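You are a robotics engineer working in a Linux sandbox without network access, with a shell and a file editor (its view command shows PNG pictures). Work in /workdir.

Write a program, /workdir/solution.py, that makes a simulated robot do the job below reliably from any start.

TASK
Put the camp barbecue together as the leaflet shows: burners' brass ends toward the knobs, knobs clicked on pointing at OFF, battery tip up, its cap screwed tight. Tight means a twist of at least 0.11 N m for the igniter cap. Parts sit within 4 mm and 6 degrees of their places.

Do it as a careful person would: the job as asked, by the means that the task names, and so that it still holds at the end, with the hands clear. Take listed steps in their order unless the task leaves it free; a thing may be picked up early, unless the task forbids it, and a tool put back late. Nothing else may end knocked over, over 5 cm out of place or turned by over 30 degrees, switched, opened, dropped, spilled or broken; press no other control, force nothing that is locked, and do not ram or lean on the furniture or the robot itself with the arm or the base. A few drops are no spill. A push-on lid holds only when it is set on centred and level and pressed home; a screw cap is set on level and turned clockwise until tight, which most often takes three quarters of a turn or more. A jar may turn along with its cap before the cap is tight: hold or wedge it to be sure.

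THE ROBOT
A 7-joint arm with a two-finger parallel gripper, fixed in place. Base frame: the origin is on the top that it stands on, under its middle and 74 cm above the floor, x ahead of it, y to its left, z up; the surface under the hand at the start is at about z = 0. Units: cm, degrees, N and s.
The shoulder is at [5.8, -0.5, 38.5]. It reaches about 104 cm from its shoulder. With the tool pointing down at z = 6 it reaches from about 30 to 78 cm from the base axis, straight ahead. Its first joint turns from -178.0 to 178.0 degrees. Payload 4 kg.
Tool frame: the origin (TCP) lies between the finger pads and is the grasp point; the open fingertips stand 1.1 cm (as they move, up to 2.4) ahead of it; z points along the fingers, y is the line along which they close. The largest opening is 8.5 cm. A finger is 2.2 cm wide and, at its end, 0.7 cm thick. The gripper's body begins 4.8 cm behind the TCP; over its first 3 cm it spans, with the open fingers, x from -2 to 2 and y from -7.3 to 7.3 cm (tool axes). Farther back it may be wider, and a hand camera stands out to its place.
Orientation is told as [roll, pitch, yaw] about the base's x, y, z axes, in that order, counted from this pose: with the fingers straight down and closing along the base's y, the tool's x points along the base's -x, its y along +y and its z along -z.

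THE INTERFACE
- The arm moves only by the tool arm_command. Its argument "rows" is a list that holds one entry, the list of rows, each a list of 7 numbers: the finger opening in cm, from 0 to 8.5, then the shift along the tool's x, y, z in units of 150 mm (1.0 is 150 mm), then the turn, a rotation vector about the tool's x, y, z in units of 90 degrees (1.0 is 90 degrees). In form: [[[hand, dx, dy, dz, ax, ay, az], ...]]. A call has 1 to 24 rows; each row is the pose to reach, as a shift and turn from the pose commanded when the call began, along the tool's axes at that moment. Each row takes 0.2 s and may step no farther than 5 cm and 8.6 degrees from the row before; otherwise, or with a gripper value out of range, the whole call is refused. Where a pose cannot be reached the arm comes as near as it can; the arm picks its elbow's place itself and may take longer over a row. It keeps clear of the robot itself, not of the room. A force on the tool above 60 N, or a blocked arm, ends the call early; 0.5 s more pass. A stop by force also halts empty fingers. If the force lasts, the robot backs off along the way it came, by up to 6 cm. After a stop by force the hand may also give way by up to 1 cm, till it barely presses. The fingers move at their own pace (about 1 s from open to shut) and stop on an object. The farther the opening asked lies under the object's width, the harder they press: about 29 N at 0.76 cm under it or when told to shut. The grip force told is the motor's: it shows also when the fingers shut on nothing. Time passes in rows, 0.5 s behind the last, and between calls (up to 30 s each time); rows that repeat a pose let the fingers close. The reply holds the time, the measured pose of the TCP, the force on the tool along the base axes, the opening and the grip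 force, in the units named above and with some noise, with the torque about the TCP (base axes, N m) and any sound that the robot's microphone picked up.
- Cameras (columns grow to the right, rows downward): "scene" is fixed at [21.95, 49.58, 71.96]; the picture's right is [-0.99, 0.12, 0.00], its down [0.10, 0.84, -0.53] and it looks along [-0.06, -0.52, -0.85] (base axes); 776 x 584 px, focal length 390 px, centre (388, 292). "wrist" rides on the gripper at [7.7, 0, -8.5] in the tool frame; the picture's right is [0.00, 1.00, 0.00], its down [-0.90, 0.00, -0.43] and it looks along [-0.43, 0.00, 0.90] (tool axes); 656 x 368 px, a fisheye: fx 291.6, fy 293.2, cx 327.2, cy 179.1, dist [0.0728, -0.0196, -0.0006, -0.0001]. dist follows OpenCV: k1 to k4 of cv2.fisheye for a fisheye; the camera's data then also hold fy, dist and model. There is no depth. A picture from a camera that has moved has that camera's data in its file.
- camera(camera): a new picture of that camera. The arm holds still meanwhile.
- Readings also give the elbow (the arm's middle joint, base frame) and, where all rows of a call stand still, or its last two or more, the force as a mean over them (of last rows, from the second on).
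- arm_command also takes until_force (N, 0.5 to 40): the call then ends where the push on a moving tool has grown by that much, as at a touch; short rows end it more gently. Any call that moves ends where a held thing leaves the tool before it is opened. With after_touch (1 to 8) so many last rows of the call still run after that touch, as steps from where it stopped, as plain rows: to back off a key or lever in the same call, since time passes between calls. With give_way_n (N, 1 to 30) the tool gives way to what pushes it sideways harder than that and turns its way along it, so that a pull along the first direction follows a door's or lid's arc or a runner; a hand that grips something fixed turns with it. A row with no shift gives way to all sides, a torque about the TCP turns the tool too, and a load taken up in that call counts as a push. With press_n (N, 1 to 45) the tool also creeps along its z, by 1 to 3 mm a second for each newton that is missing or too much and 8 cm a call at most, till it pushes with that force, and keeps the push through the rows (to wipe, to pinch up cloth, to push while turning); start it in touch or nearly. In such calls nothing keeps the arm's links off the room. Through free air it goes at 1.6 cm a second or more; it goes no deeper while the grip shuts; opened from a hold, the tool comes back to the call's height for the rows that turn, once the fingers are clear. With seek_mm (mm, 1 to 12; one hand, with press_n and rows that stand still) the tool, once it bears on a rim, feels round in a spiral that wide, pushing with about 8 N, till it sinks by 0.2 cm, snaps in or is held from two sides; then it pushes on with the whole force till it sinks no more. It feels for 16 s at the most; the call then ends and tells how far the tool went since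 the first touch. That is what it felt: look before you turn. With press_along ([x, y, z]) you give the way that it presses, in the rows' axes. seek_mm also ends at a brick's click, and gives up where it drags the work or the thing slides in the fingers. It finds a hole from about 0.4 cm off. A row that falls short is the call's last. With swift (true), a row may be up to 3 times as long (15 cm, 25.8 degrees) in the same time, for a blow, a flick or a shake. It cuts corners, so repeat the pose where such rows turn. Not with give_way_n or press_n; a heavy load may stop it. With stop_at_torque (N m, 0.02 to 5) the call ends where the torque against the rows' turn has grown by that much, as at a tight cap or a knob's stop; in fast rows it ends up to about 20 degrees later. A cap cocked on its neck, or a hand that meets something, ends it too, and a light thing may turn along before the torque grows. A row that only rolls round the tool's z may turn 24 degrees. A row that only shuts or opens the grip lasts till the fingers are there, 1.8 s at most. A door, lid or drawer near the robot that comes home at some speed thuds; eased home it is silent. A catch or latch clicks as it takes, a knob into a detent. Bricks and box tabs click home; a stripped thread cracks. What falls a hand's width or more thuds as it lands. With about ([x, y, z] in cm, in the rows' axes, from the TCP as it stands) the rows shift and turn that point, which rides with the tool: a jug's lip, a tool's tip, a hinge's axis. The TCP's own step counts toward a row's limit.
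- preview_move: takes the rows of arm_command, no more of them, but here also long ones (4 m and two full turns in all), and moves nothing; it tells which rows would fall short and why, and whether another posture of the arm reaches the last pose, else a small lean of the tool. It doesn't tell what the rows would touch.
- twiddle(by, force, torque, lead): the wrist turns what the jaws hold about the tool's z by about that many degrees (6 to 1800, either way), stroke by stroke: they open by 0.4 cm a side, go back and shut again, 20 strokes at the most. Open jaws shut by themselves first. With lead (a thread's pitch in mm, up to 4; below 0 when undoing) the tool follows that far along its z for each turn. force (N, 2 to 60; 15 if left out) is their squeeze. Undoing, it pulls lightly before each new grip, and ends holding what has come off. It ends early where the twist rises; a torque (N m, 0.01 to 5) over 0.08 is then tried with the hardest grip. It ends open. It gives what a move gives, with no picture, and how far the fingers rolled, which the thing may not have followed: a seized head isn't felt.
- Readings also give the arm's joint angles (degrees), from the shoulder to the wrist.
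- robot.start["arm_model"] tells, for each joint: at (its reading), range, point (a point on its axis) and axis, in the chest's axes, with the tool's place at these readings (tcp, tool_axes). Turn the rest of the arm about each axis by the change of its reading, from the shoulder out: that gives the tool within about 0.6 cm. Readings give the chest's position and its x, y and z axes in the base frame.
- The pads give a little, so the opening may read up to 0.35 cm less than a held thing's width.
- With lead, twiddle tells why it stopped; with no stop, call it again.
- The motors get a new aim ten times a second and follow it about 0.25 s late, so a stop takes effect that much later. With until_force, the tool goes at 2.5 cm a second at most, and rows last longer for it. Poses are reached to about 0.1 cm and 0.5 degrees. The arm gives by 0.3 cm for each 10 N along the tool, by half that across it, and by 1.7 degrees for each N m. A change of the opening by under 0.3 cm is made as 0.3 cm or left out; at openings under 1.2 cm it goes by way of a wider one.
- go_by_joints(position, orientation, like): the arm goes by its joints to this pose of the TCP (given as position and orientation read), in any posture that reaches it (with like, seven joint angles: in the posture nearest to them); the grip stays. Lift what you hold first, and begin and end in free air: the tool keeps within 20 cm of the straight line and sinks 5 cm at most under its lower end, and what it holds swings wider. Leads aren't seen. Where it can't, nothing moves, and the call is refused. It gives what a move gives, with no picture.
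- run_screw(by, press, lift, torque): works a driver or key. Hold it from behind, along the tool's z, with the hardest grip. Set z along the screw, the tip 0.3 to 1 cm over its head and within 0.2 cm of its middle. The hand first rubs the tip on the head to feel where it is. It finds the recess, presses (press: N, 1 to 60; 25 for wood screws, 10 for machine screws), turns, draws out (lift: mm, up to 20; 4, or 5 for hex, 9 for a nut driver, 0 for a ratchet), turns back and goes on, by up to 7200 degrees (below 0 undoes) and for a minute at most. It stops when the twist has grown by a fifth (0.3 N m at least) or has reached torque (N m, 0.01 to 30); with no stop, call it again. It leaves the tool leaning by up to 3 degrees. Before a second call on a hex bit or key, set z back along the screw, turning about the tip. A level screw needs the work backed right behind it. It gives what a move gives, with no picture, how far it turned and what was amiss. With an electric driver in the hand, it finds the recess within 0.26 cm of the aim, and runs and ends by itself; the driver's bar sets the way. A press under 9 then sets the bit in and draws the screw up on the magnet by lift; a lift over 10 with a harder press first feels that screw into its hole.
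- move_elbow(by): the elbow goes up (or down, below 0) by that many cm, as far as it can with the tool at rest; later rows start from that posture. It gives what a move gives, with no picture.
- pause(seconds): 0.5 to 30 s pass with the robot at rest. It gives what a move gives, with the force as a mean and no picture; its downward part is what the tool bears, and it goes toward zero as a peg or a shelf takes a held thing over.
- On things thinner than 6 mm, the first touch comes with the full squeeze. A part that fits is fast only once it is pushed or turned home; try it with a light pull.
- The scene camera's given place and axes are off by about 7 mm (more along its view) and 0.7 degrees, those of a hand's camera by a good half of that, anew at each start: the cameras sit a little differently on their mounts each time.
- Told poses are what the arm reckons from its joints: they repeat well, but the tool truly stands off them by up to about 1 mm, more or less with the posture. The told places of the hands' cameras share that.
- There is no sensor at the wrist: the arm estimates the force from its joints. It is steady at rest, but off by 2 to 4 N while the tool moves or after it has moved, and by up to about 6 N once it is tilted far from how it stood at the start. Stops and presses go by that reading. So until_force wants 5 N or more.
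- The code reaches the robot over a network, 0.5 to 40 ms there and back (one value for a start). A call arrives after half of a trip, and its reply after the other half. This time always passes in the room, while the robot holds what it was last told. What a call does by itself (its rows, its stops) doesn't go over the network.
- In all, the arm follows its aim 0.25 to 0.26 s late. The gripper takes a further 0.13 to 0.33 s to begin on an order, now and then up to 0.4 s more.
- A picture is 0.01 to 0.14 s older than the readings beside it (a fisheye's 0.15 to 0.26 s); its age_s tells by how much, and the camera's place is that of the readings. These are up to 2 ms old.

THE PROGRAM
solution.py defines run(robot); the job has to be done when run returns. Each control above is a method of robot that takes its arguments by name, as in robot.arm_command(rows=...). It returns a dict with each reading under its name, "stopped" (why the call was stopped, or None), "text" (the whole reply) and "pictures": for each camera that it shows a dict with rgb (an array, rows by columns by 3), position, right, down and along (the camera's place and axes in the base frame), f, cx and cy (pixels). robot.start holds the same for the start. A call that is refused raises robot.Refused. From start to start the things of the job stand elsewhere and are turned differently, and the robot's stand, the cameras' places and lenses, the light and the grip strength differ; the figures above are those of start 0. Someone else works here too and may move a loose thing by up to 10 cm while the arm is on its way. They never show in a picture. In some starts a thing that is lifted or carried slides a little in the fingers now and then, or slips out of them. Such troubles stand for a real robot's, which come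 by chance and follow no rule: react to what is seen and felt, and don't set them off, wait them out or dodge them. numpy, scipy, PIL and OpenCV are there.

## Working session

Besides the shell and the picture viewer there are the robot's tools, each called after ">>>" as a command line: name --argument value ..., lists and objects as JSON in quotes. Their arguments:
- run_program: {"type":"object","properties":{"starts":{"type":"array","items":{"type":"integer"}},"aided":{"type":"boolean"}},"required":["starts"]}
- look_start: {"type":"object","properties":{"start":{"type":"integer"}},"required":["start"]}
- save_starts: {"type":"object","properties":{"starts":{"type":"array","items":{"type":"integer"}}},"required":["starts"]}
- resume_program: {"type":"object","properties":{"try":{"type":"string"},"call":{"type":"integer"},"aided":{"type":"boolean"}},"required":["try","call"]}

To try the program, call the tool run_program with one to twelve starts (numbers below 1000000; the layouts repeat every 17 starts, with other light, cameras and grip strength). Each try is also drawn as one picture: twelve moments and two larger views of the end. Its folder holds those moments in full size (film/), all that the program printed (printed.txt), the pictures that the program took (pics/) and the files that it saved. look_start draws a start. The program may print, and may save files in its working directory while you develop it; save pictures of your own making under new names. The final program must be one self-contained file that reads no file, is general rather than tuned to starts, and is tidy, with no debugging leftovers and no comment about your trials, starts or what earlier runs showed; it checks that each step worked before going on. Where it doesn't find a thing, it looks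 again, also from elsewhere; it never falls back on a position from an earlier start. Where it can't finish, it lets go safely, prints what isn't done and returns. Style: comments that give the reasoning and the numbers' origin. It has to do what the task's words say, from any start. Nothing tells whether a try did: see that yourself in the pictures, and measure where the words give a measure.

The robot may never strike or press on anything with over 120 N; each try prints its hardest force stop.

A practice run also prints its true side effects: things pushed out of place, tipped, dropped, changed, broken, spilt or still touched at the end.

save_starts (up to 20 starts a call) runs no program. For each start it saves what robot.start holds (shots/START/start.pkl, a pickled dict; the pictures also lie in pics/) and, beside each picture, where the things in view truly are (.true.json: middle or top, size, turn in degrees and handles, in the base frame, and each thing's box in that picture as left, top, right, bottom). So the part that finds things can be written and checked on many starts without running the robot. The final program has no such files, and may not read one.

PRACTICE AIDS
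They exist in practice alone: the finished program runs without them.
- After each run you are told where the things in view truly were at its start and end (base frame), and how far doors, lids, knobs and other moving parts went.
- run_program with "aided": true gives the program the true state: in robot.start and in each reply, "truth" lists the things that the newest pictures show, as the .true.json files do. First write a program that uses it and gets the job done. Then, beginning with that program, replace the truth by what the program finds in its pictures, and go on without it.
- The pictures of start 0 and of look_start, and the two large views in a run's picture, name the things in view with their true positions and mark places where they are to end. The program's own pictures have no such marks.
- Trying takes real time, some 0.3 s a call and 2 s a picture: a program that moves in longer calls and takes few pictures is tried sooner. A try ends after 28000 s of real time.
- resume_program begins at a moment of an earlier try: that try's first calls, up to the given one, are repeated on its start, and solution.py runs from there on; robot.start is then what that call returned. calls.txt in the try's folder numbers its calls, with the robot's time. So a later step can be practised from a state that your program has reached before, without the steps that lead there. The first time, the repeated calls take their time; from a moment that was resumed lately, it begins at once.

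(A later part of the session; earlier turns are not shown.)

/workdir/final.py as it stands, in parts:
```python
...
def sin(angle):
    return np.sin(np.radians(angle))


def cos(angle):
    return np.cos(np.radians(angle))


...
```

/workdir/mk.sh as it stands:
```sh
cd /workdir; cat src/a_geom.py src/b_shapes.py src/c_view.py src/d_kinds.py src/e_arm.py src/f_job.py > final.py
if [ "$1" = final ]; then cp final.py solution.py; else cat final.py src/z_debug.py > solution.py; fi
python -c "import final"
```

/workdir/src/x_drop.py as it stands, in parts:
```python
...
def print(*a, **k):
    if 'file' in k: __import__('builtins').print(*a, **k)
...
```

```bash
cd /workdir; cat src/c_view.py
```

```text
# ----------------------------------------------------------------------------------------------
# Seeing.
# ----------------------------------------------------------------------------------------------

MOUNT = shift(7.7, 0, -8.5) @ spin(y=-25.5) @ spin(z=90)  # the hand camera as told, in the tool frame


def ramp(value, low, high):
    return np.clip((value - low) / (high - low), 0, 1)


def sample(image, pixels):
    pixels = pixels.astype(np.float32)
    return cv2.remap(image, pixels[..., 0], pixels[..., 1], cv2.INTER_LINEAR)


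def lookup(image, pixels, *layers):
    """The image's values at pixels that are given as complex numbers."""
    rows, columns = (np.clip(along + 0.5, 0, size - 1).astype(int)
                     for along, size in zip((pixels.imag, pixels.real), image.shape[-2:]))
    return image[(*layers, rows, columns)]


class View:
    """A picture, the camera's pose, and how much each pixel looks like each of the COLOURS."""

    def __init__(self, picture, pose, blinds=()):
        self.picture, self.pose = picture, pose
        self.blinds = list(blinds)  # things in front of all that is looked for
        self.screens = []  # things that may be in front of it or behind it
        self.rgb = cv2.GaussianBlur(picture["rgb"].astype(np.float32), (0, 0), 0.6)
        shade = np.log(self.rgb + 8)
        # Colours are judged against the table top, which takes out the light and the colour cast.
        red, green, blue = np.moveaxis(shade, -1, 0)
        table = (np.abs(red - green - 0.28) < 0.17) & (np.abs(green - blue - 0.55) < 0.35) & (green > 4.2)
        table = np.median(shade[table], axis=0) if table.mean() > 0.01 else (5.3, 5.1, 4.75)
        red, green, blue = np.moveaxis(shade - np.float32(table), -1, 0)
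        redder, yellower = red - green, green - blue
        is_red, is_brass = ramp(redder, 0.15, 0.4), ramp(yellower - redder, 0.12, 0.3)
        # Where red is clipped, it is taken to fade with the yellow, as it does on shiny wood.
        redder = np.where(self.rgb[..., 0] > 245, np.maximum(redder, np.minimum(0.6 * yellower, 0)), redder)
        # Steel and black plastic are 0.5 less saturated than the wood; thin bars make up by darkness.
        is_grey = ramp(0.4 * np.maximum(-green - 0.2, 0) - redder - yellower, 0.22, 0.42) * (1 - is_red)
        # The flame guards are 0.1 bluer than the firebox, and the battery is bluer again by as much.
        is_slate = is_grey * (0.3 + 0.7 * ramp(-cv2.blur(yellower, (3, 3)), 0.27, 0.36))
        self.colours = np.float32([(1 - is_grey) * (1 - is_red) * (1 - is_brass), is_red,
                                   is_grey * ramp(green, -0.45, -0.1), is_grey * ramp(-green, 0.1, 0.4),
                                   is_brass, ramp(-yellower, 0.38, 0.54), is_grey, is_slate])

    def project(self, points):
        picture = self.picture
        x, y, z = np.moveaxis(apply(inv(self.pose), points), -1, 0)
        if picture.get("model") == "fisheye":
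            radius = np.hypot(x, y) + 1e-9
            angle = np.arctan2(radius, z)
            scale = angle * np.polyval([*picture["dist"][::-1], 1], np.minimum(angle, 1.3) ** 2) / radius
        else:
            scale = 1 / np.maximum(z, 1e-3)
        return np.stack([x * scale * picture["f"] + picture["cx"],
                         y * scale * picture.get("fy", picture["f"]) + picture["cy"]], axis=-1)

    def framed(self, pixels):
        """Whether pixels lie in the picture and clear of a fisheye's black corners."""
        size = np.array(self.rgb.shape[1::-1])
        inside = np.all((pixels > 3) & (pixels < size - 4), axis=-1)
        return inside & (np.linalg.norm(pixels - size / 2, axis=-1) < size[0] / 2 - 8)

    def shows(self, points):
        seen = self.framed(self.project(points))
        for shape, pose in self.blinds + self.screens:
            seen &= ~shape.hides(apply(inv(pose), self.pose[:3, 3]), apply(inv(pose), points), 0.2)
        return seen

    def unblinded(self):
        """A mask of what the blinds leave of the picture: coarser than `shows`, but quicker."""
        mask = np.float32(self.framed(np.moveaxis(np.indices(self.rgb.shape[:2])[::-1], 0, -1)))
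        for shape, pose in self.blinds:
            for prism in shape.prisms:
                points = np.vstack([np.linspace(*edge[:2], 4) for edge in prism.edges])
                cv2.fillConvexPoly(mask, cv2.convexHull(np.int32(self.project(apply(pose, points)))), 0)
        return cv2.erode(mask, np.ones((5, 5), np.uint8))

    def match(self, shape, pose, reach):
        """Looks across the shape's edges, `reach` pixels each way, for the edges in the picture.

        Gives the points' numbers, their outward normals in the picture, the matches and their worth."""
        seen, creases = shape.edges_seen_from(apply(inv(pose), self.pose[:3, 3]))
        seen = seen[self.shows(apply(pose, shape.points[seen]))]
        points = shape.points[seen]
        if not len(seen):
            return seen, np.zeros((0, 2)), np.zeros((0, 2)), np.zeros(0)
        pixels, along, outward = (self.project(apply(pose, points + 0.02 * way)) for way in (
            0, shape.tangents[seen], shape.left[seen] + shape.right[seen]))
        normals = unit((along - pixels)[:, ::-1] * [1, -1])
        normals *= np.where(np.sum(normals * (outward - pixels), axis=1) < 0, -1, 1)[:, None]
        steps = np.arange(-reach - 2, reach + 2.1, 0.5)
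        across = pixels[:, None] + steps[:, None] * normals[:, None]
        rgb = sample(self.rgb, across)
        slope = np.linalg.norm(rgb[:, 2:] - rgb[:, :-2], axis=-1)[:, 2:-2]
        own = np.array([sample(colour, across) for colour in self.colours])[
            shape.colours[seen], np.arange(len(seen))]
        # An outline counts most where the shape's own colour ends; a crease has it on both sides.
        inside, outside = own[:, :-8], own[:, 8:]
        fitting = np.where(creases[seen, None], 0.3 * inside * outside,
                           0.15 + 0.85 * ramp(inside - outside, 0, 1))
        if shape.shiny and reach <= 3:  # any facet may mirror its surroundings; all its edges are crisp
            fitting = 0.15 + 0.85 * np.maximum(inside, outside)
        if shape.long and on_end(pose):  # then metal mirrors the table all over
            fitting = 1.0
        before, here, after = slope[:, :-2], slope[:, 1:-1], slope[:, 2:]
        worth = (here >= before) * (here > after) * fitting * self.framed(across[:, 4:-4])
        worth *= ramp(here / (rgb[:, 4:-4].mean(axis=-1) + 20), 0.03, 0.15)
        best = np.arange(len(seen)), np.argmax(worth * np.exp(-(steps[4:-4] / reach) ** 2), axis=1)
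        peak = (after - before)[best] / (4 * here - 2 * before - 2 * after + 1e-6)[best]
        offset = steps[4:-4][best[1]] + 0.5 * np.clip(peak, -0.5, 0.5)
        return seen, normals, pixels + offset[:, None] * normals, worth[best]


def fit(shape, views, place, spread, reaches=(8, 5, 3, 2)):
    """The numbers that make `place(numbers, view)` put the shape's edges on those in the views.

    `spread` tells how far from zero each number is likely to be. Also gives the share of the
    edges that was met."""
    numbers = np.zeros(len(spread))
    for reach in reaches:
        matches = [view.match(shape, place(numbers, view), reach) for view in views]
        worth = np.concatenate([match[3] for match in matches])

        def misses(trial):
            return np.concatenate([
                np.sum((view.project(apply(place(trial, view), shape.points[seen])) - found) * normals, 1)
                for view, (seen, normals, found, _) in zip(views, matches)])

        miss = misses(numbers)
        slopes = np.transpose([misses(numbers + 0.01 * way) - miss for way in np.eye(len(spread))]) / 0.01
        step, stiffness = np.zeros(len(spread)), 1 / np.square(spread)
        for scale in np.geomspace(reach, reach / 4, 6):
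            weighted = slopes.T * 0.2 * worth / (1 + ((miss + slopes @ step) / scale) ** 2) ** 2
            step = -np.linalg.solve(weighted @ slopes + np.diag(stiffness),
                                    weighted @ miss + stiffness * numbers)
        numbers = numbers + step
    return numbers, np.sum(worth * (np.abs(misses(numbers)) < 1.2)) / max(len(worth), 20)


def confirms(view, shape, pose):
    """The lesser of the shares of lengthwise and of crosswise edges that a view meets.

    A thing that has slid along some of its edges still meets those. Where next to none show,
    the share is taken as middling."""
    seen, _, _, worth = view.match(shape, pose, 2)
    lengthwise = np.abs(shape.tangents[seen, 1]) > 0.7
    return min((worth[edges].sum() + 1) / (edges.sum() + 3) for edges in (lengthwise, ~lengthwise))


def patch(colour, z, xs, ys):
    return colour, z, np.array(list(itertools.product(xs, ys)), float)


def ring(colour, z, radius):
    return colour, z, radius * np.c_[cos(np.arange(12) * 30), sin(np.arange(12) * 30)]


class Chart:
    """What several views show on level planes over a rectangle, which is centred on `frame`."""

    def __init__(self, views, frame, half_size, cell):
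        self.views, self.frame, self.cell, self.layers = views, frame, cell, {}
        self.grid = np.stack(np.meshgrid(*(np.arange(-half, half, cell) for half in half_size), [0.0]),
                             axis=-1)[:, :, 0]

    def layer(self, z):
        if z not in self.layers:
            points = apply(self.frame @ shift(z=z), self.grid)
            # What no view shows looks a little like anything.
            weights, sums = 0.02, np.full((len(COLOURS), *points.shape[:2]), 0.02 * 0.2, np.float32)
            for view in self.views:
                pixels = view.project(points)
                nearness = (60 / np.linalg.norm(points - view.pose[:3, 3], axis=-1)) ** 4
                weight = np.float32(nearness) * sample(view.unblinded, pixels)
                sums = sums + weight * np.array([sample(colour, pixels) for colour in view.colours])
                weights = weights + weight
            self.layers[z] = dict(zip(COLOURS, sums / weights))
        return self.layers[z]

    def wood(self):
        """A mask of the bare table top, without its knots and seams, and without spots on the ground."""
        wood = cv2.blur(np.float32(self.layer(0)["wood"]), (5, 5)) > 0.6
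        _, labels = cv2.connectedComponents(np.uint8(wood))
        return wood & (np.bincount(labels.ravel())[labels] * self.cell ** 2 > 20 * 20)

    def wipe(self, thing):
        """Takes a thing off the chart, with its shadow."""
        self.wood |= thing.shape.distance(apply(inv(thing.pose) @ self.frame @ shift(z=1), self.grid)) < 1.5

    def bare(self, points):
        """How far the bare table top stretches round each of the points."""
        cells = (apply(inv(self.frame), points) - self.grid[0, 0]) @ [1, 1j, 0] / self.cell
        return lookup(cv2.distanceTransform(np.uint8(self.wood), cv2.DIST_L2, 5), cells) * self.cell

    def search(self, probes, yaws, spacing, least):
        """Poses, best first and `spacing` apart, at which all probes meet their colours."""
        rows, columns = self.grid.shape[:2]
        scores = np.ones((len(yaws), rows, columns), np.float32)
        for colour, z, points in probes:
            rim = int(np.linalg.norm(points, axis=1).max() / self.cell) + 2
            layer = np.pad(self.layer(z)[colour], rim, constant_values=0.2)
            for score, yaw in zip(scores, yaws):
                cells = np.rint(points @ spin(z=yaw)[:2, :2].T / self.cell).astype(int) + rim
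                score *= 0.1 + 0.9 * sum(layer[y:y + rows, x:x + columns] for x, y in cells) / len(cells)
        best, found = scores.max(axis=0) ** (1 / len(probes)), []
        while best.max() > least and len(found) < 8:
            y, x = np.unravel_index(best.argmax(), best.shape)
            yaw = yaws[scores[:, y, x].argmax()]
            found.append((self.frame @ shift(*self.grid[y, x]) @ spin(z=yaw), best[y, x]))
            best[np.linalg.norm(self.grid - self.grid[y, x], axis=-1) < spacing] = 0
        return found


# ----------------------------------------------------------------------------------------------
# Hunting for a part that has fallen, and so may lie anywhere and any way up.
# ----------------------------------------------------------------------------------------------

CHANCE = np.random.default_rng(0)
WAYS = unit(CHANCE.normal(size=(400, 3)))  # directions about 10 degrees apart
RANGE = 10  # how far from a spot a hunt goes: as far as most parts bounce


@functools.lru_cache(4)
def blurred(view, blur):
    """A view's edges and colours, spread over `blur` pixels.

    An edge is a complex number with twice the angle of its normal, so that speckle cancels out."""
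    slope = (cv2.Sobel(view.rgb, -1, 1, 0) + 1j * cv2.Sobel(view.rgb, -1, 0, 1)) / 8
    edges = np.sum(slope ** 2, axis=-1) / (view.rgb.mean(axis=-1) + 20) ** 2
    edges *= view.unblinded * ramp(np.abs(edges) ** 0.5, 0.025, 0.1) / (np.abs(edges) + 1e-9)
    edges = cv2.GaussianBlur(np.dstack([edges.real, edges.imag]), (0, 0), blur) @ [1, 1j]
    edges *= 0.8 * np.hypot(blur, 1)  # this brings a lone edge back to 1
    return (edges / np.maximum(np.abs(edges), 1),
            np.array([cv2.GaussianBlur(colour, (0, 0), blur / 2) for colour in view.colours]))


@functools.cache
def outlines(shape):
    """For each of the WAYS, 48 edge points that show from there: place, direction, colour, crease."""
    table = []
    for way in WAYS:
        seen, creases = shape.edges_seen_from(shape.middle + 25 * way)
        # Creases are faint, and the few crosswise edges have to fix a long part lengthwise.
        crosswise = shape.long & (np.abs(shape.tangents[seen, 1]) < 0.7)
        weights = np.cumsum(np.where(creases[seen], 0.4, 1) * (1 + crosswise))
        seen = seen[np.searchsorted(weights / weights[-1], (np.arange(48) + 0.5) / 48)]
        sense = np.sign(np.cross(shape.tangents[seen], shape.left[seen] + shape.right[seen]) @ way + 1e-9)
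        table.append(np.c_[shape.points[seen] - shape.middle, shape.tangents[seen] * sense[:, None],
                           shape.colours[seen], creases[seen]])
    return np.array(table)


def likeness(shape, views, turns, middles, blur):
    """For many poses at once: how well the shape's edges and colours lie on those in the views."""
    total = 0
    for view in views:
        eyes = np.einsum("nji,nj->ni", turns, view.pose[:3, 3] - middles)
        outline = outlines(shape)[np.argmax(eyes @ WAYS.T, axis=1)]
        points, tangents = (outline[..., i:i + 3] @ turns.transpose(0, 2, 1) for i in (0, 3))
        pixels, ahead = (view.project(middles[:, None] + points + far * tangents) @ [1, 1j]
                         for far in (0, 0.05))
        inward = 1j * (ahead - pixels) / (np.abs(ahead - pixels) + 1e-9)
        edges, colours = blurred(view, blur)
        edge = np.clip((lookup(edges, pixels) * inward.conj() ** 2).real, 0, 1)
        inside, outside = (lookup(colours, pixels + side * inward, outline[..., 6].astype(int))
                           for side in (blur, -blur))
        score = (0.2 + edge) * (0.05 + inside) * np.where(outline[..., 7], 0.7 * outside, 1 - 0.75 * outside)
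        total = total + np.where(lookup(view.unblinded, pixels), score, 0.1).mean(axis=1)
    return total / len(views)


class Volume:
    """How much each half centimetre of the space round a spot looks like a shape from all sides."""

    def __init__(self, shape, views, spot, things):
        level = np.arange(-RANGE - shape.radius, RANGE + shape.radius, 0.5)
        self.grid = np.stack(np.meshgrid(level + spot[0], level + spot[1], np.arange(-0.5, 17, 0.5),
                                         indexing="ij"), axis=-1)
        self.bones = 0.9 * (shape.points[np.linspace(0, len(shape.points) - 1, 24, dtype=int)] - shape.middle)
        sums, counts = 0.1, 0.3  # what no view shows looks a little like anything
        for view in views:
            own = view.colours[np.unique(shape.colours[shape.colours >= 0])].max(axis=0)
            pixels = view.project(self.grid) @ [1, 1j]
            seen = lookup(view.unblinded, pixels)
            sums, counts = sums + seen * lookup(cv2.dilate(own, np.ones((5, 5))), pixels), counts + seen
        self.looks = (sums / counts) ** 2
        # A dark part stands out from what is round it; the dark firebox does not.
        self.looks *= 1 - 0.85 * uniform_filter(self.looks, (13, 13, 1), mode="nearest")
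        self.looks[:, :, 0] = -1  # the table; where a known thing is, no other can be
        for other, pose in things:
            points = apply(inv(pose), self.grid)
            near = np.all((points > other.bounds[0] - 0.3) & (points < other.bounds[1] + 0.3), axis=-1)
            near[near] = other.distance(points[near]) < (-0.2 if other is BARBECUE else 0.25)
            self.looks[near] = -1
        self.odds = np.maximum(self.looks, 1e-4) ** 3 * (np.abs(self.grid - spot)[..., :2].max(-1) < RANGE)

    def draw(self, count):
        """Random places, more of them where it looks right."""
        cells = CHANCE.choice(self.odds.size, count, p=self.odds.ravel() / self.odds.sum())
        return self.grid.reshape(-1, 3)[cells] + CHANCE.uniform(-0.25, 0.25, (count, 3))

    def filling(self, turns, middles):
        """The looks at 24 points of the shape, for many poses at once."""
        cells = np.rint((self.bones @ turns.transpose(0, 2, 1) + middles[:, None] - self.grid[0, 0, 0]) / 0.5)
        return self.looks[tuple(np.clip(cells.astype(int), 0, np.subtract(self.looks.shape, 1)).T)].T


def holes(views, pose):
    """The ripple on a burner's upper face, where two rows of holes come every 0.7 cm."""
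    ys, ripple = np.arange(-4.5, 5, 0.1), 0
    points = apply(pose, np.stack(np.meshgrid([-0.3, 0.3], ys, [1.6]), axis=-1)[:, :, 0])
    for view in views:
        if unit(view.pose[:3, 3] - pose[:3, 3]) @ pose[:3, 2] > 0.2:
            shade = np.log(sample(view.rgb, view.project(points)).mean(axis=-1) + 8)
            shade = np.clip(shade - cv2.blur(shade, (1, 7)), -0.2, 0.2)
            ripple += np.abs(np.exp(2j * np.pi * ys / 0.7) @ shade).mean() / len(ys) - 0.012
    return ripple  # below zero for plain steel (0.002 a view), above it for holes (0.06)


def hunt(shape, views, spot, things):
    """How sure it is, and the pose, of the best find of a shape round a spot.

    Many random poses are sifted by colour; the best then climb to ever less blurred edges."""
    volume = Volume(shape, views, spot, things)

    def rated(rate, turns, middles):
        batches = (slice(first, first + 4000) for first in range(0, len(turns), 4000))  # to spare memory
        return np.concatenate([rate(turns[batch], middles[batch]) for batch in batches])

    def score(turns, middles, blur):
        clashes = np.mean(volume.filling(turns, middles) < 0, axis=1)
        return likeness(shape, views, turns, middles, blur) * np.maximum(1 - 1.5 * clashes, 0)

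    turns = Rotation.random(500000 if shape.long else 50000, random_state=CHANCE).as_matrix()
    if shape in (GRIDDLE, GRATE):  # these fall flat, and look much the same from below
        turns = turns[turns[:, 2, 2] > cos(55)]
    middles = volume.draw(len(turns))
    scores = rated(lambda *poses: volume.filling(*poses).mean(axis=1), turns, middles)
    half = (shape.bounds[1] - shape.bounds[0]) / 2
    # Steps that move the edges by about the blur, at 12 pixels to the centimetre.
    strides = np.r_[1 / np.hypot(np.roll(half, 1), np.roll(half, 2)), np.maximum(half / 4, 1)] / 12
    for keep, blur, rounds in ((30000, 6, 0), (1500, 6, 20), (500, 4, 30), (150, 2.5, 50), (50, 1.5, 80)):
        turns, middles = (values[np.argsort(-scores)[:keep]] for values in (turns, middles))
        scores = rated(functools.partial(score, blur=blur), turns, middles)
        for _ in range(rounds):
            steps = CHANCE.normal(size=(keep, 6)) * CHANCE.integers(0, 2, (keep, 6))
            steps *= blur * strides * CHANCE.lognormal(0, 0.7, (keep, 1))
            trials = (turns @ Rotation.from_rotvec(steps[:, :3]).as_matrix(),
                      middles + np.einsum("nij,nj->ni", turns, steps[:, 3:]))
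            trials += (score(*trials, blur),)
            better = trials[2] > scores
            turns[better], middles[better], scores[better] = (trial[better] for trial in trials)
    best, finds = shift(*middles[scores.argmax()]), []
    best[:3, :3] = turns[scores.argmax()]
    for roll in range(0, 180, 15) if shape is TUBE else [0]:  # only sharp edges tell a tube's roll
        def place(numbers, _=None):
            return best @ spin(y=roll) @ nudge(numbers) @ shift(*-shape.middle)

        numbers, share = fit(shape, views, place, [1, 1, 1, 10, 10, 10], (3, 3, 2, 2))
        finds.append((share, place(numbers)))
    share, pose = max(finds, key=lambda find: find[0])
    if shape is TUBE:
        pose = max(pose, pose @ about(shape.middle, spin(y=180)), key=functools.partial(holes, views))
    sureness = np.sqrt(share * score(pose[None, :3, :3], apply(pose, [shape.middle]), 1.5)[0])
    # Nothing floats: a find that is clear of everything counts half.
    clear = min(gap(Thing(shape, pose), other) for other in [Thing(TABLE, SAME), *things])
    return sureness * (1 - max(clear, 0) / 6), pose


def fit_on_end(shape, views, pose):
    """The share of edges met, and the pose, of a long part that was stood on end about there.

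    No hunt finds it so: it shows little of itself, and a burner mirrors the table all over."""
    finds = []
    for x, y, roll in itertools.product((0, 0.8, -0.8), (0, 0.8, -0.8), (0, 40, -40)):
        def place(numbers, _=None):
            return shift(*numbers[:2] + (x, y)) @ pose @ about(shape.middle, spin(y=roll + numbers[2]))

        numbers, share = fit(shape, views, place, [1, 1, 20], (16, 12, 8, 5, 3, 2))
        finds.append((share, place(numbers)))
    return max(finds, key=lambda find: find[0])
```

```bash
cd /workdir; cp -r src old/src_1440; sh mk.sh final; cmp final.py solution.py && wc -l solution.py; grep -n -E 'pickle|open\(|truth|log\(' solution.py; df -h /workdir | tail -1
```

```text
1727 solution.py
338:        shade = np.log(self.rgb + 8)
627:            shade = np.log(sample(view.rgb, view.project(points)).mean(axis=-1) + 8)
/dev/vda        252G  7.4G   74G  10% /
```

>>> run_program --starts '[201,202,203,204,205,206]'

```text
start 201: the program ran to its end; ended at 1467 s after 836 calls; force stops 0; side effects: none; picture: runs/041_start201/film.png
truly, at the start (base frame, cm): camp barbecue middle [38.9, -6.2, 5.5], turned 135.0 degrees; burner tube middle [33.9, 17.8, 0.8], turned 138.0 degrees; burner tube middle [33.0, 23.8, 0.8], turned 135.0 degrees; burner tube middle [27.4, 27.6, 0.8], turned 128.0 degrees; flame guard middle [19.2, 28.6, 1.1], turned 135.0 degrees; flame guard middle [15.4, 35.2, 1.1], turned 129.0 degrees; flame guard middle [-0.2, 37.8, 1.1], turned 80.0 degrees; griddle plate middle [66.5, -11.1, 1.1], turned 136.0 degrees; grill grate middle [69.5, -27.5, 0.6], turned 141.0 degrees; grill grate middle [90.0, -35.1, 0.6], turned -155.0 degrees; igniter battery middle [16.8, -8.1, 2.5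], turned -163.0 degrees; gas knob middle [57.4, 0.2, 1.4], turned -104.0 degrees; gas knob middle [56.1, 10.9, 1.4], turned -135.0 degrees; gas knob middle [52.5, 15.3, 1.4], turned 52.0 degrees; igniter cap middle [45.7, 14.5, 1.5], turned 145.0 degrees; battery block middle [23.0, 9.6, 1.1], turned 135.0 degrees
truly, at the end (base frame, cm): camp barbecue middle [38.9, -6.2, 5.5], turned 135.0 degrees; burner tube middle [42.7, -15.2, 5.2], turned 135.0 degrees; flame guard middle [36.4, -8.7, 7.7], turned 135.0 degrees; flame guard middle [29.9, -2.3, 7.7], turned 135.0 degrees; griddle plate middle [42.7, -15.2, 10.3], turned 134.0 degrees; grill grate middle [36.2, -8.7, 9.8], turned 135.0 degrees; grill grate middle [30.0, -2.2, 9.8], turned 135.0 degrees; gas knob middle [43.9, 2.2, 11.2], turned 138.0 degrees; gas knob middle [53.0, -7.0, 11.2], turned 135.0 degrees; gas knob middle [48.4, -2.4, 11.2], turned 135.0 degrees; igniter cap middle [38.4, 7.8, 11.2], turned 178.0 degrees; battery block middle [23.0, 9.6, 1.1], turned 135.0 degrees
Looking again, since stopped in row 7: the held thing left the tool; the commanded pose is now the measured one
Looking again, since the burner is no longer where it lay
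Looking again, since stopped in row 1: the held thing left the tool; the commanded pose is now the measured one
Looking again, since stopped in row 4: the held thing left the tool; the commanded pose is now the measured one
Looking again, since stopped in row 7: the held thing left the tool; the commanded pose is now the measured one
The barbecue is put together.

start 202: the program ran to its end; ended at 964 s after 553 calls; force stops 0; side effects: none; picture: runs/041_start202/film.png
truly, at the start (base frame, cm): camp barbecue middle [46.4, 1.8, 5.5], turned 136.0 degrees; burner tube middle [42.6, 26.5, 0.8], turned 137.0 degrees; burner tube middle [37.5, 28.8, 0.8], turned 131.0 degrees; burner tube middle [33.6, 32.1, 0.8], turned 131.0 degrees; flame guard middle [29.2, 36.6, 1.1], turned 134.0 degrees; flame guard middle [23.8, 42.7, 1.1], turned -30.0 degrees; flame guard middle [12.5, 48.9, 1.1], turned 111.0 degrees; griddle plate middle [72.0, -5.7, 1.1], turned 136.0 degrees; grill grate middle [75.6, -19.0, 0.6], turned 135.0 degrees; grill grate middle [89.9, -31.8, 0.6], turned 3.0 degrees; igniter battery middle [21.4, -1.6, 2.5], turned -177.0 degrees; gas knob middle [69.0, 7.7, 1.4], turned 131.0 degrees; gas knob middle [63.3, 11.0, 1.4], turned 17.0 degrees; gas knob middle [58.7, 16.6, 1.4], turned 83.0 degrees; igniter cap middle [51.1, 23.9, 1.5], turned 98.0 degrees; leaflet middle [62.7, -42.8, 13.3], turned 138.0 degrees
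truly, at the end (base frame, cm): camp barbecue middle [46.4, 1.8, 5.5], turned 136.0 degrees; flame guard middle [44.0, -0.7, 7.7], turned -44.0 degrees; flame guard middle [37.4, 5.4, 7.7], turned 136.0 degrees; griddle plate middle [50.5, -7.0, 10.3], turned -44.0 degrees; grill grate middle [43.9, -0.8, 9.8], turned 136.0 degrees; grill grate middle [37.5, 5.6, 9.8], turned -44.0 degrees; gas knob middle [60.6, 1.3, 11.2], turned 135.0 degrees; gas knob middle [51.3, 10.4, 11.2], turned 136.0 degrees; gas knob middle [55.9, 5.8, 11.2], turned 135.0 degrees; igniter cap middle [45.7, 15.8, 11.2], turned 129.0 degrees; battery block middle [30.0, 16.6, 1.1], turned 135.0 degrees
Looking again, since the burner is no longer where it lay
The barbecue is put together.

start 203: the program ran to its end; ended at 947 s after 559 calls; force stops 0; side effects: none; picture: runs/041_start203/film.png
truly, at the start (base frame, cm): camp barbecue middle [46.9, 1.6, 5.5], turned 133.0 degrees; burner tube middle [40.1, 23.9, 0.8], turned 139.0 degrees; burner tube middle [39.0, 30.3, 0.8], turned 140.0 degrees; burner tube middle [34.0, 32.5, 0.8], turned 136.0 degrees; flame guard middle [29.1, 36.1, 1.1], turned 138.0 degrees; flame guard middle [24.9, 42.9, 1.1], turned 143.0 degrees; flame guard middle [9.4, 46.4, 1.1], turned -11.0 degrees; griddle plate middle [73.7, -5.8, 1.1], turned 131.0 degrees; grill grate middle [81.1, -16.5, 0.6], turned 144.0 degrees; grill grate middle [89.8, -32.1, 0.6], turned 10.0 degrees; igniter battery middle [23.5, 20.1, 2.5], turned -76.0 degrees; gas knob middle [71.0, 5.6, 1.4], turned -46.0 degrees; gas knob middle [67.4, 11.4, 1.4], turned 118.0 degrees; gas knob middle [57.7, 18.0, 1.4], turned 65.0 degrees; igniter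 cap middle [52.6, 23.5, 1.5], turned -13.0 degrees; battery block middle [30.0, 16.6, 1.1], turned 135.0 degrees
truly, at the end (base frame, cm): camp barbecue middle [46.9, 1.6, 5.5], turned 133.0 degrees; flame guard middle [44.3, -0.8, 7.7], turned 133.0 degrees; flame guard middle [38.1, 5.7, 7.7], turned -47.0 degrees; griddle plate middle [50.5, -7.5, 10.3], turned -47.0 degrees; grill grate middle [44.3, -0.9, 9.8], turned 133.0 degrees; grill grate middle [38.2, 5.8, 9.8], turned -47.0 degrees; gas knob middle [56.5, 5.1, 11.2], turned 133.0 degrees; gas knob middle [61.0, 0.4, 11.2], turned 133.0 degrees; gas knob middle [52.1, 9.9, 11.2], turned 133.0 degrees; igniter cap middle [46.8, 15.6, 11.2], turned 19.0 degrees; battery block middle [30.0, 16.6, 1.1], turned 135.0 degrees
The barbecue is put together.

start 204: the program ran to its end; ended at 988 s after 561 calls; force stops 0; side effects: none; picture: runs/041_start204/film.png
truly, at the start (base frame, cm): camp barbecue middle [46.3, -6.5, 5.5], turned 136.0 degrees; burner tube middle [36.9, 20.3, 0.8], turned 131.0 degrees; burner tube middle [45.3, 29.6, 0.8], turned -137.0 degrees; burner tube middle [34.9, 24.6, 0.8], turned 135.0 degrees; flame guard middle [28.4, 29.3, 1.1], turned 129.0 degrees; flame guard middle [22.5, 33.5, 1.1], turned 133.0 degrees; flame guard middle [9.0, 39.8, 1.1], turned -105.0 degrees; griddle plate middle [72.5, -13.8, 1.1], turned 135.0 degrees; grill grate middle [74.5, -27.3, 0.6], turned 129.0 degrees; grill grate middle [85.2, -40.4, 0.6], turned -105.0 degrees; igniter battery middle [25.0, 12.4, 2.5], turned 77.0 degrees; gas knob middle [70.0, -0.4, 1.4], turned 151.0 degrees; gas knob middle [62.5, 6.1, 1.4], turned 120.0 degrees; gas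 knob middle [58.5, 11.6, 1.4], turned 149.0 degrees; igniter cap middle [51.4, 17.7, 1.5], turned 66.0 degrees; battery block middle [30.1, 9.5, 1.1], turned 135.0 degrees
truly, at the end (base frame, cm): camp barbecue middle [46.3, -6.5, 5.5], turned 136.0 degrees; burner tube middle [50.3, -15.2, 5.2], turned 136.0 degrees; flame guard middle [43.8, -9.0, 7.7], turned 136.0 degrees; flame guard middle [37.4, -2.8, 7.7], turned -45.0 degrees; griddle plate middle [50.4, -15.4, 10.3], turned -44.0 degrees; grill grate middle [43.8, -9.1, 9.8], turned 136.0 degrees; grill grate middle [37.4, -2.8, 9.8], turned -44.0 degrees; gas knob middle [51.2, 2.1, 11.2], turned 135.0 degrees; gas knob middle [60.5, -7.0, 11.2], turned 136.0 degrees; gas knob middle [55.8, -2.5, 11.2], turned 135.0 degrees; igniter cap middle [45.6, 7.5, 11.2], turned 157.0 degrees; battery block middle [30.1, 9.5, 1.1], turned 135.0 degrees
Looking again, since the flame guard is no longer where it lay
The barbecue is put together.

start 205: the program ran to its end; ended at 985 s after 571 calls; force stops 0; side effects: none; picture: runs/041_start205/film.png
truly, at the start (base frame, cm): camp barbecue middle [49.2, -3.7, 5.5], turned 132.0 degrees; burner tube middle [43.3, 20.1, 0.8], turned 142.0 degrees; burner tube middle [41.2, 25.2, 0.8], turned 134.0 degrees; burner tube middle [34.9, 25.9, 0.8], turned 131.0 degrees; flame guard middle [30.8, 31.6, 1.1], turned 136.0 degrees; flame guard middle [18.9, 36.0, 1.1], turned 105.0 degrees; flame guard middle [12.4, 46.0, 1.1], turned 128.0 degrees; griddle plate middle [75.3, -12.4, 1.1], turned 135.0 degrees; grill grate middle [84.2, -19.6, 0.6], turned 138.0 degrees; grill grate middle [95.5, -28.7, 0.6], turned -40.0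 degrees; igniter battery middle [36.1, 11.2, 2.5], turned -150.0 degrees; gas knob middle [74.1, 4.6, 1.4], turned -33.0 degrees; gas knob middle [67.6, 10.1, 1.4], turned 131.0 degrees; gas knob middle [55.0, 16.2, 1.4], turned -27.0 degrees; igniter cap middle [61.6, 20.4, 1.5], turned 159.0 degrees; battery block middle [33.6, 13.1, 1.1], turned 135.0 degrees
truly, at the end (base frame, cm): camp barbecue middle [49.2, -3.7, 5.5], turned 132.0 degrees; burner tube middle [52.7, -12.8, 5.2], turned 133.0 degrees; flame guard middle [46.6, -6.2, 7.7], turned 132.0 degrees; flame guard middle [40.6, 0.5, 7.7], turned 133.0 degrees; griddle plate middle [52.8, -12.9, 10.3], turned -48.0 degrees; grill grate middle [46.6, -6.1, 9.8], turned 132.0 degrees; grill grate middle [40.6, 0.6, 9.8], turned -48.0 degrees; gas knob middle [58.9, -0.3, 11.2], turned 132.0 degrees; gas knob middle [63.3, -5.1, 11.2], turned 132.0 degrees; gas knob middle [54.6, 4.5, 11.2], turned 132.0 degrees; igniter cap middle [49.3, 10.3, 11.2], turned -109.0 degrees; battery block middle [33.6, 13.1, 1.1], turned 135.0 degrees
The barbecue is put together.

start 206: the program ran to its end; ended at 1033 s after 607 calls; force stops 0; side effects: none; picture: runs/041_start206/film.png
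truly, at the start (base frame, cm): camp barbecue middle [48.3, -4.5, 5.5], turned 133.0 degrees; burner tube middle [42.5, 19.6, 0.8], turned 141.0 degrees; burner tube middle [37.7, 21.7, 0.8], turned 134.0 degrees; burner tube middle [37.2, 26.6, 0.8], turned 134.0 degrees; flame guard middle [26.4, 25.7, 1.1], turned 146.0 degrees; flame guard middle [21.3, 34.5, 1.1], turned 136.0 degrees; flame guard middle [14.5, 45.4, 1.1], turned 73.0 degrees; griddle plate middle [71.6, -16.1, 1.1], turned 132.0 degrees; grill grate middle [80.5, -25.7, 0.6], turned 139.0 degrees; grill grate middle [87.6, -44.3, 0.6], turned -155.0 degrees; igniter battery middle [26.5, 2.3, 2.5], turned 112.0 degrees; gas knob middle [72.7, -2.0, 1.4], turned 75.0 degrees; gas knob middle [64.6, 5.4, 1.4], turned -69.0 degrees; gas knob middle [57.7, 11.1, 1.4], turned -65.0 degrees; igniter cap middle [54.7, 16.6, 1.5], turned 31.0 degrees; battery block middle [30.1, 9.6, 1.1], turned 135.0 degrees
truly, at the end (base frame, cm): camp barbecue middle [48.3, -4.5, 5.5], turned 133.0 degrees; flame guard middle [39.5, -0.4, 7.7], turned 134.0 degrees; flame guard middle [45.7, -7.0, 7.7], turned 133.0 degrees; griddle plate middle [52.0, -13.6, 10.3], turned -46.0 degrees; grill grate middle [45.8, -7.0, 9.8], turned 134.0 degrees; grill grate middle [39.6, -0.3, 9.8], turned 134.0 degrees; gas knob middle [62.5, -5.6, 11.2], turned 133.0 degrees; gas knob middle [53.5, 3.9, 11.2], turned 134.0 degrees; gas knob middle [58.0, -0.9, 11.2], turned 133.0 degrees; igniter cap middle [48.2, 9.5, 11.2], turned 61.0 degrees; battery block middle [30.1, 9.6, 1.1], turned 135.0 degrees
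Looking again, since the flame guard is no longer where it lay
The barbecue is put together.
```

View /workdir/runs/041_start201/film.png

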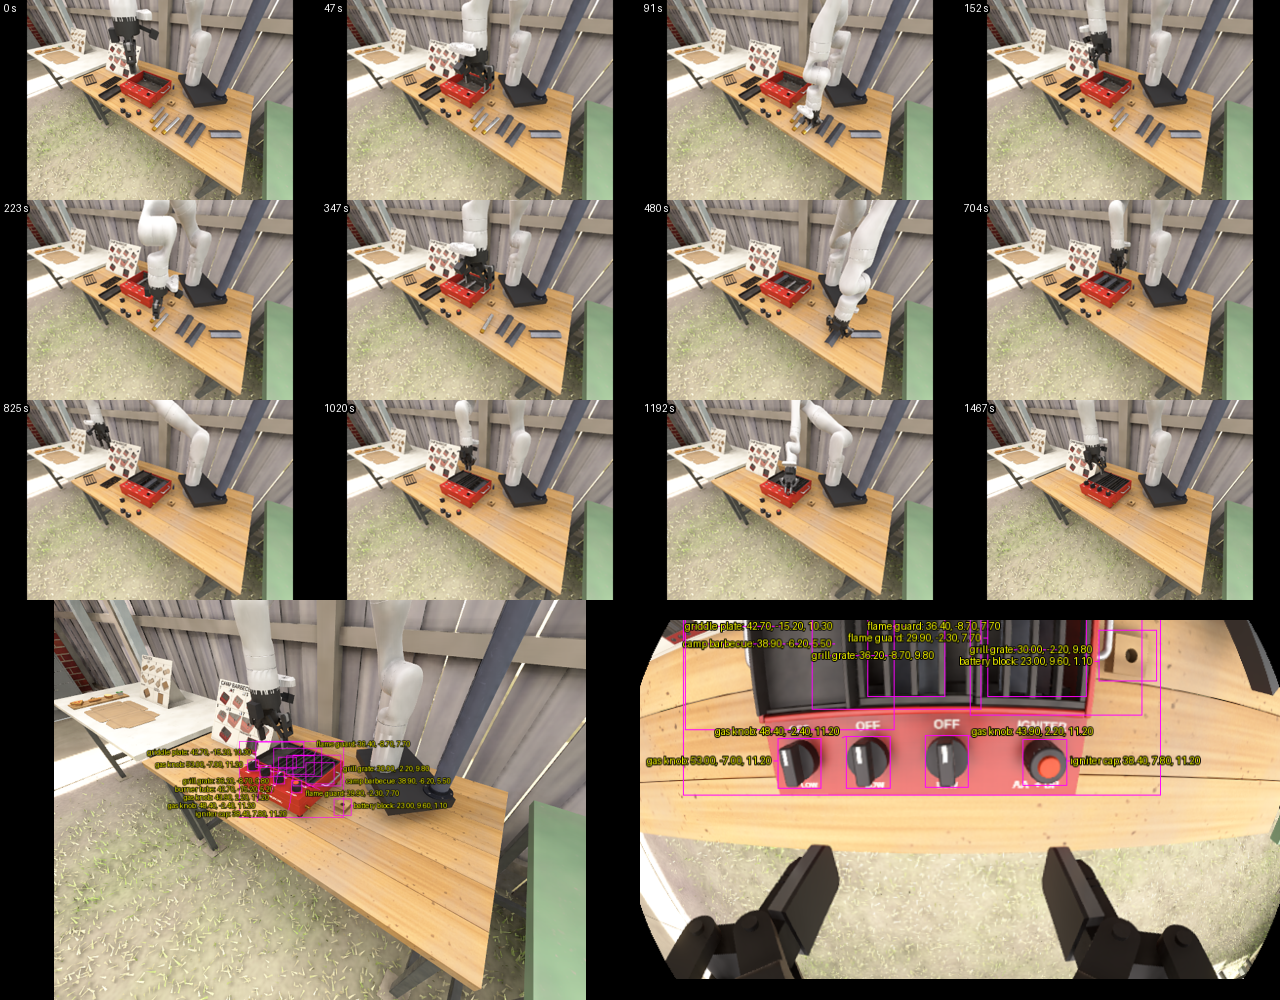

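```bash
cd /workdir; ls runs/041_start201 runs/041_start201/film; ls runs/041_start201/pics | wc -l; cat runs/041_start201/printed.txt; tail -5 runs/041_start201/calls.txt; grep -l -i 'battery block' -r shots --include=*.json | head -3
```

```text
runs/041_start201:
calls.txt
film
film.png
pics
printed.txt
solution.py

runs/041_start201/film:
00_0s.png
01_47s.png
02_91s.png
03_152s.png
04_223s.png
05_347s.png
06_480s.png
07_704s.png
08_825s.png
09_1020s.png
10_1192s.png
11_1467s.png
286
Looking again, since stopped in row 7: the held thing left the tool; the commanded pose is now the measured one
Looking again, since the burner is no longer where it lay
Looking again, since stopped in row 1: the held thing left the tool; the commanded pose is now the measured one
Looking again, since stopped in row 4: the held thing left the tool; the commanded pose is now the measured one
Looking again, since stopped in row 7: the held thing left the tool; the commanded pose is now the measured one
The barbecue is put together.
832 1463.0 s pause
833 1463.0 s camera
834 1465.1 s pause
835 1466.4 s arm_command
836 1467.1 s arm_command
shots/64/pics/000_wrist.true.json
shots/64/pics/000_scene.true.json
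shots/69/pics/000_wrist.true.json
```

```bash
cd /workdir; cat > tmp/endchk.py <<'EOF'
import re,sys,numpy as np
SE={'burner tube':([(x,0,5.2) for x in(-9,0,9)],360),'flame guard':([(x,0,7.7) for x in(-9,0,9)],180),'griddle plate':([(-9.05,0,10.3)],180),'grill grate':([(0,0,9.8),(9.05,0,9.8)],180),'gas knob':([(x,-13.05,11.2) for x in(-10.5,-4,2.5)],360),'igniter cap':([(10.3,-13.05,11.2)],0)}
for line in open(sys.argv[1]):
    if not line.strip(): continue
    s,rest=line.split(':',1)
    it=[(n.strip(),np.array([float(v) for v in p.split(',')]),float(y)) for n,p,y in re.findall(r'([a-z ]+) middle \[([^\]]*)\], turned (-?[\d.]+)',rest)]
    _,c,yaw=it[0]; a=np.radians(yaw); R=np.array([[np.cos(a),-np.sin(a),0],[np.sin(a),np.cos(a),0],[0,0,1]])
    o=np.r_[(c+R@[0,3.575,0])[:2],0]; worst=wa=0; n=0
    for name,p,y in it[1:]:
        if name not in SE: continue
        q=R.T@(p-o); d=min(np.linalg.norm(q-t) for t in SE[name][0]); m=SE[name][1]
        da=abs((y-yaw+m/2)%m-m/2) if m else 0
        worst=max(worst,d); wa=max(wa,da); n+=1
    print(s,n,'parts, worst %.2f cm, %.0f deg'%(worst,wa))
EOF
cat > tmp/e41.txt <<'EOF'
201: camp barbecue middle [38.9, -6.2, 5.5], turned 135.0 degrees; burner tube middle [42.7, -15.2, 5.2], turned 135.0 degrees; flame guard middle [36.4, -8.7, 7.7], turned 135.0 degrees; flame guard middle [29.9, -2.3, 7.7], turned 135.0 degrees; griddle plate middle [42.7, -15.2, 10.3], turned 134.0 degrees; grill grate middle [36.2, -8.7, 9.8], turned 135.0 degrees; grill grate middle [30.0, -2.2, 9.8], turned 135.0 degrees; gas knob middle [43.9, 2.2, 11.2], turned 138.0 degrees; gas knob middle [53.0, -7.0, 11.2], turned 135.0 degrees; gas knob middle [48.4, -2.4, 11.2], turned 135.0 degrees; igniter cap middle [38.4, 7.8, 11.2], turned 178.0 degrees
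202: camp barbecue middle [46.4, 1.8, 5.5], turned 136.0 degrees; flame guard middle [44.0, -0.7, 7.7], turned -44.0 degrees; flame guard middle [37.4, 5.4, 7.7], turned 136.0 degrees; griddle plate middle [50.5, -7.0, 10.3], turned -44.0 degrees; grill grate middle [43.9, -0.8, 9.8], turned 136.0 degrees; grill grate middle [37.5, 5.6, 9.8], turned -44.0 degrees; gas knob middle [60.6, 1.3, 11.2], turned 135.0 degrees; gas knob middle [51.3, 10.4, 11.2], turned 136.0 degrees; gas knob middle [55.9, 5.8, 11.2], turned 135.0 degrees; igniter cap middle [45.7, 15.8, 11.2], turned 129.0 degrees
203: camp barbecue middle [46.9, 1.6, 5.5], turned 133.0 degrees; flame guard middle [44.3, -0.8, 7.7], turned 133.0 degrees; flame guard middle [38.1, 5.7, 7.7], turned -47.0 degrees; griddle plate middle [50.5, -7.5, 10.3], turned -47.0 degrees; grill grate middle [44.3, -0.9, 9.8], turned 133.0 degrees; grill grate middle [38.2, 5.8, 9.8], turned -47.0 degrees; gas knob middle [56.5, 5.1, 11.2], turned 133.0 degrees; gas knob middle [61.0, 0.4, 11.2], turned 133.0 degrees; gas knob middle [52.1, 9.9, 11.2], turned 133.0 degrees; igniter cap middle [46.8, 15.6, 11.2], turned 19.0 degrees
204: camp barbecue middle [46.3, -6.5, 5.5], turned 136.0 degrees; burner tube middle [50.3, -15.2, 5.2], turned 136.0 degrees; flame guard middle [43.8, -9.0, 7.7], turned 136.0 degrees; flame guard middle [37.4, -2.8, 7.7], turned -45.0 degrees; griddle plate middle [50.4, -15.4, 10.3], turned -44.0 degrees; grill grate middle [43.8, -9.1, 9.8], turned 136.0 degrees; grill grate middle [37.4, -2.8, 9.8], turned -44.0 degrees; gas knob middle [51.2, 2.1, 11.2], turned 135.0 degrees; gas knob middle [60.5, -7.0, 11.2], turned 136.0 degrees; gas knob middle [55.8, -2.5, 11.2], turned 135.0 degrees;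 igniter cap middle [45.6, 7.5, 11.2], turned 157.0 degrees
205: camp barbecue middle [49.2, -3.7, 5.5], turned 132.0 degrees; burner tube middle [52.7, -12.8, 5.2], turned 133.0 degrees; flame guard middle [46.6, -6.2, 7.7], turned 132.0 degrees; flame guard middle [40.6, 0.5, 7.7], turned 133.0 degrees; griddle plate middle [52.8, -12.9, 10.3], turned -48.0 degrees; grill grate middle [46.6, -6.1, 9.8], turned 132.0 degrees; grill grate middle [40.6, 0.6, 9.8], turned -48.0 degrees; gas knob middle [58.9, -0.3, 11.2], turned 132.0 degrees; gas knob middle [63.3, -5.1, 11.2], turned 132.0 degrees; gas knob middle [54.6, 4.5, 11.2], turned 132.0 degrees; igniter cap middle [49.3, 10.3, 11.2], turned -109.0 degrees
206: camp barbecue middle [48.3, -4.5, 5.5], turned 133.0 degrees; flame guard middle [39.5, -0.4, 7.7], turned 134.0 degrees; flame guard middle [45.7, -7.0, 7.7], turned 133.0 degrees; griddle plate middle [52.0, -13.6, 10.3], turned -46.0 degrees; grill grate middle [45.8, -7.0, 9.8], turned 134.0 degrees; grill grate middle [39.6, -0.3, 9.8], turned 134.0 degrees; gas knob middle [62.5, -5.6, 11.2], turned 133.0 degrees; gas knob middle [53.5, 3.9, 11.2], turned 134.0 degrees; gas knob middle [58.0, -0.9, 11.2], turned 133.0 degrees; igniter cap middle [48.2, 9.5, 11.2], turned 61.0 degrees
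EOF
python tmp/endchk.py tmp/e41.txt; ls runs/041_start203/pics | tr '\n' ' ' | head -c 1500; echo; cat runs/041_start203/pics/$(ls runs/041_start203/pics | grep json | tail -1); grep -n twiddle runs/041_start20*/calls.txt
```

```text
201 10 parts, worst 0.17 cm, 3 deg
202 9 parts, worst 0.13 cm, 1 deg
203 9 parts, worst 0.09 cm, 0 deg
204 10 parts, worst 0.13 cm, 1 deg
205 10 parts, worst 0.22 cm, 1 deg
206 9 parts, worst 0.16 cm, 1 deg
000_scene.json 000_scene.png 000_wrist.json 000_wrist.png 001_scene.json 001_scene.png 008_wrist.json 008_wrist.png 012_wrist.json 012_wrist.png 019_wrist.json 019_wrist.png 022_wrist.json 022_wrist.png 026_wrist.json 026_wrist.png 030_wrist.json 030_wrist.png 033_wrist.json 033_wrist.png 037_wrist.json 037_wrist.png 040_wrist.json 040_wrist.png 044_wrist.json 044_wrist.png 047_wrist.json 047_wrist.png 055_wrist.json 055_wrist.png 069_wrist.json 069_wrist.png 085_wrist.json 085_wrist.png 091_wrist.json 091_wrist.png 105_wrist.json 105_wrist.png 119_wrist.json 119_wrist.png 125_wrist.json 125_wrist.png 137_wrist.json 137_wrist.png 152_wrist.json 152_wrist.png 157_wrist.json 157_wrist.png 170_wrist.json 170_wrist.png 184_wrist.json 184_wrist.png 190_wrist.json 190_wrist.png 202_wrist.json 202_wrist.png 216_wrist.json 216_wrist.png 223_wrist.json 223_wrist.png 234_wrist.json 234_wrist.png 247_wrist.json 247_wrist.png 254_wrist.json 254_wrist.png 267_wrist.json 267_wrist.png 280_wrist.json 280_wrist.png 300_wrist.json 300_wrist.png 303_wrist.json 303_wrist.png 308_wrist.json 308_wrist.png 313_wrist.json 313_wrist.png 316_wrist.json 316_wrist.png 319_wrist.json 319_wrist.png 322_wrist.json 322_wrist.png 325_wrist.json 325_wrist.png 328_wrist.json 328_wrist.png 332_wrist.json 332_wrist.png 335_wrist.json 335_wrist.png 340_wrist.json 340_wrist.png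 352_wrist.json 352_wrist.png 365_wrist.json 365_wrist.png 387_wrist.json 387_wrist.png 390_wrist.json 390_wrist.png 395_wrist.json 395_wr
{"position": [57.86, 15.08, 29.45], "right": [0.682, -0.7313, -0.0002], "down": [-0.657, -0.6128, 0.4391], "along": [-0.3213, -0.2994, -0.8984], "f": 291.6, "cx": 327.2, "cy": 179.1, "fy": 293.2, "dist": [0.0728, -0.0196, -0.0006, -0.0001], "model": "fisheye", "age_s": 0.243}runs/041_start201/calls.txt:734:734 1264.5 s twiddle
runs/041_start201/calls.txt:735:735 1319.5 s twiddle
runs/041_start202/calls.txt:455:455 762.9 s twiddle
runs/041_start202/calls.txt:456:456 817.6 s twiddle
runs/041_start203/calls.txt:457:457 742.6 s twiddle
runs/041_start203/calls.txt:458:458 789.4 s twiddle
runs/041_start203/calls.txt:459:459 802.0 s twiddle
runs/041_start204/calls.txt:463:463 789.4 s twiddle
runs/041_start204/calls.txt:464:464 844.5 s twiddle
runs/041_start205/calls.txt:467:467 776.2 s twiddle
runs/041_start205/calls.txt:468:468 831.9 s twiddle
runs/041_start206/calls.txt:507:507 833.2 s twiddle
runs/041_start206/calls.txt:508:508 887.5 s twiddle
```

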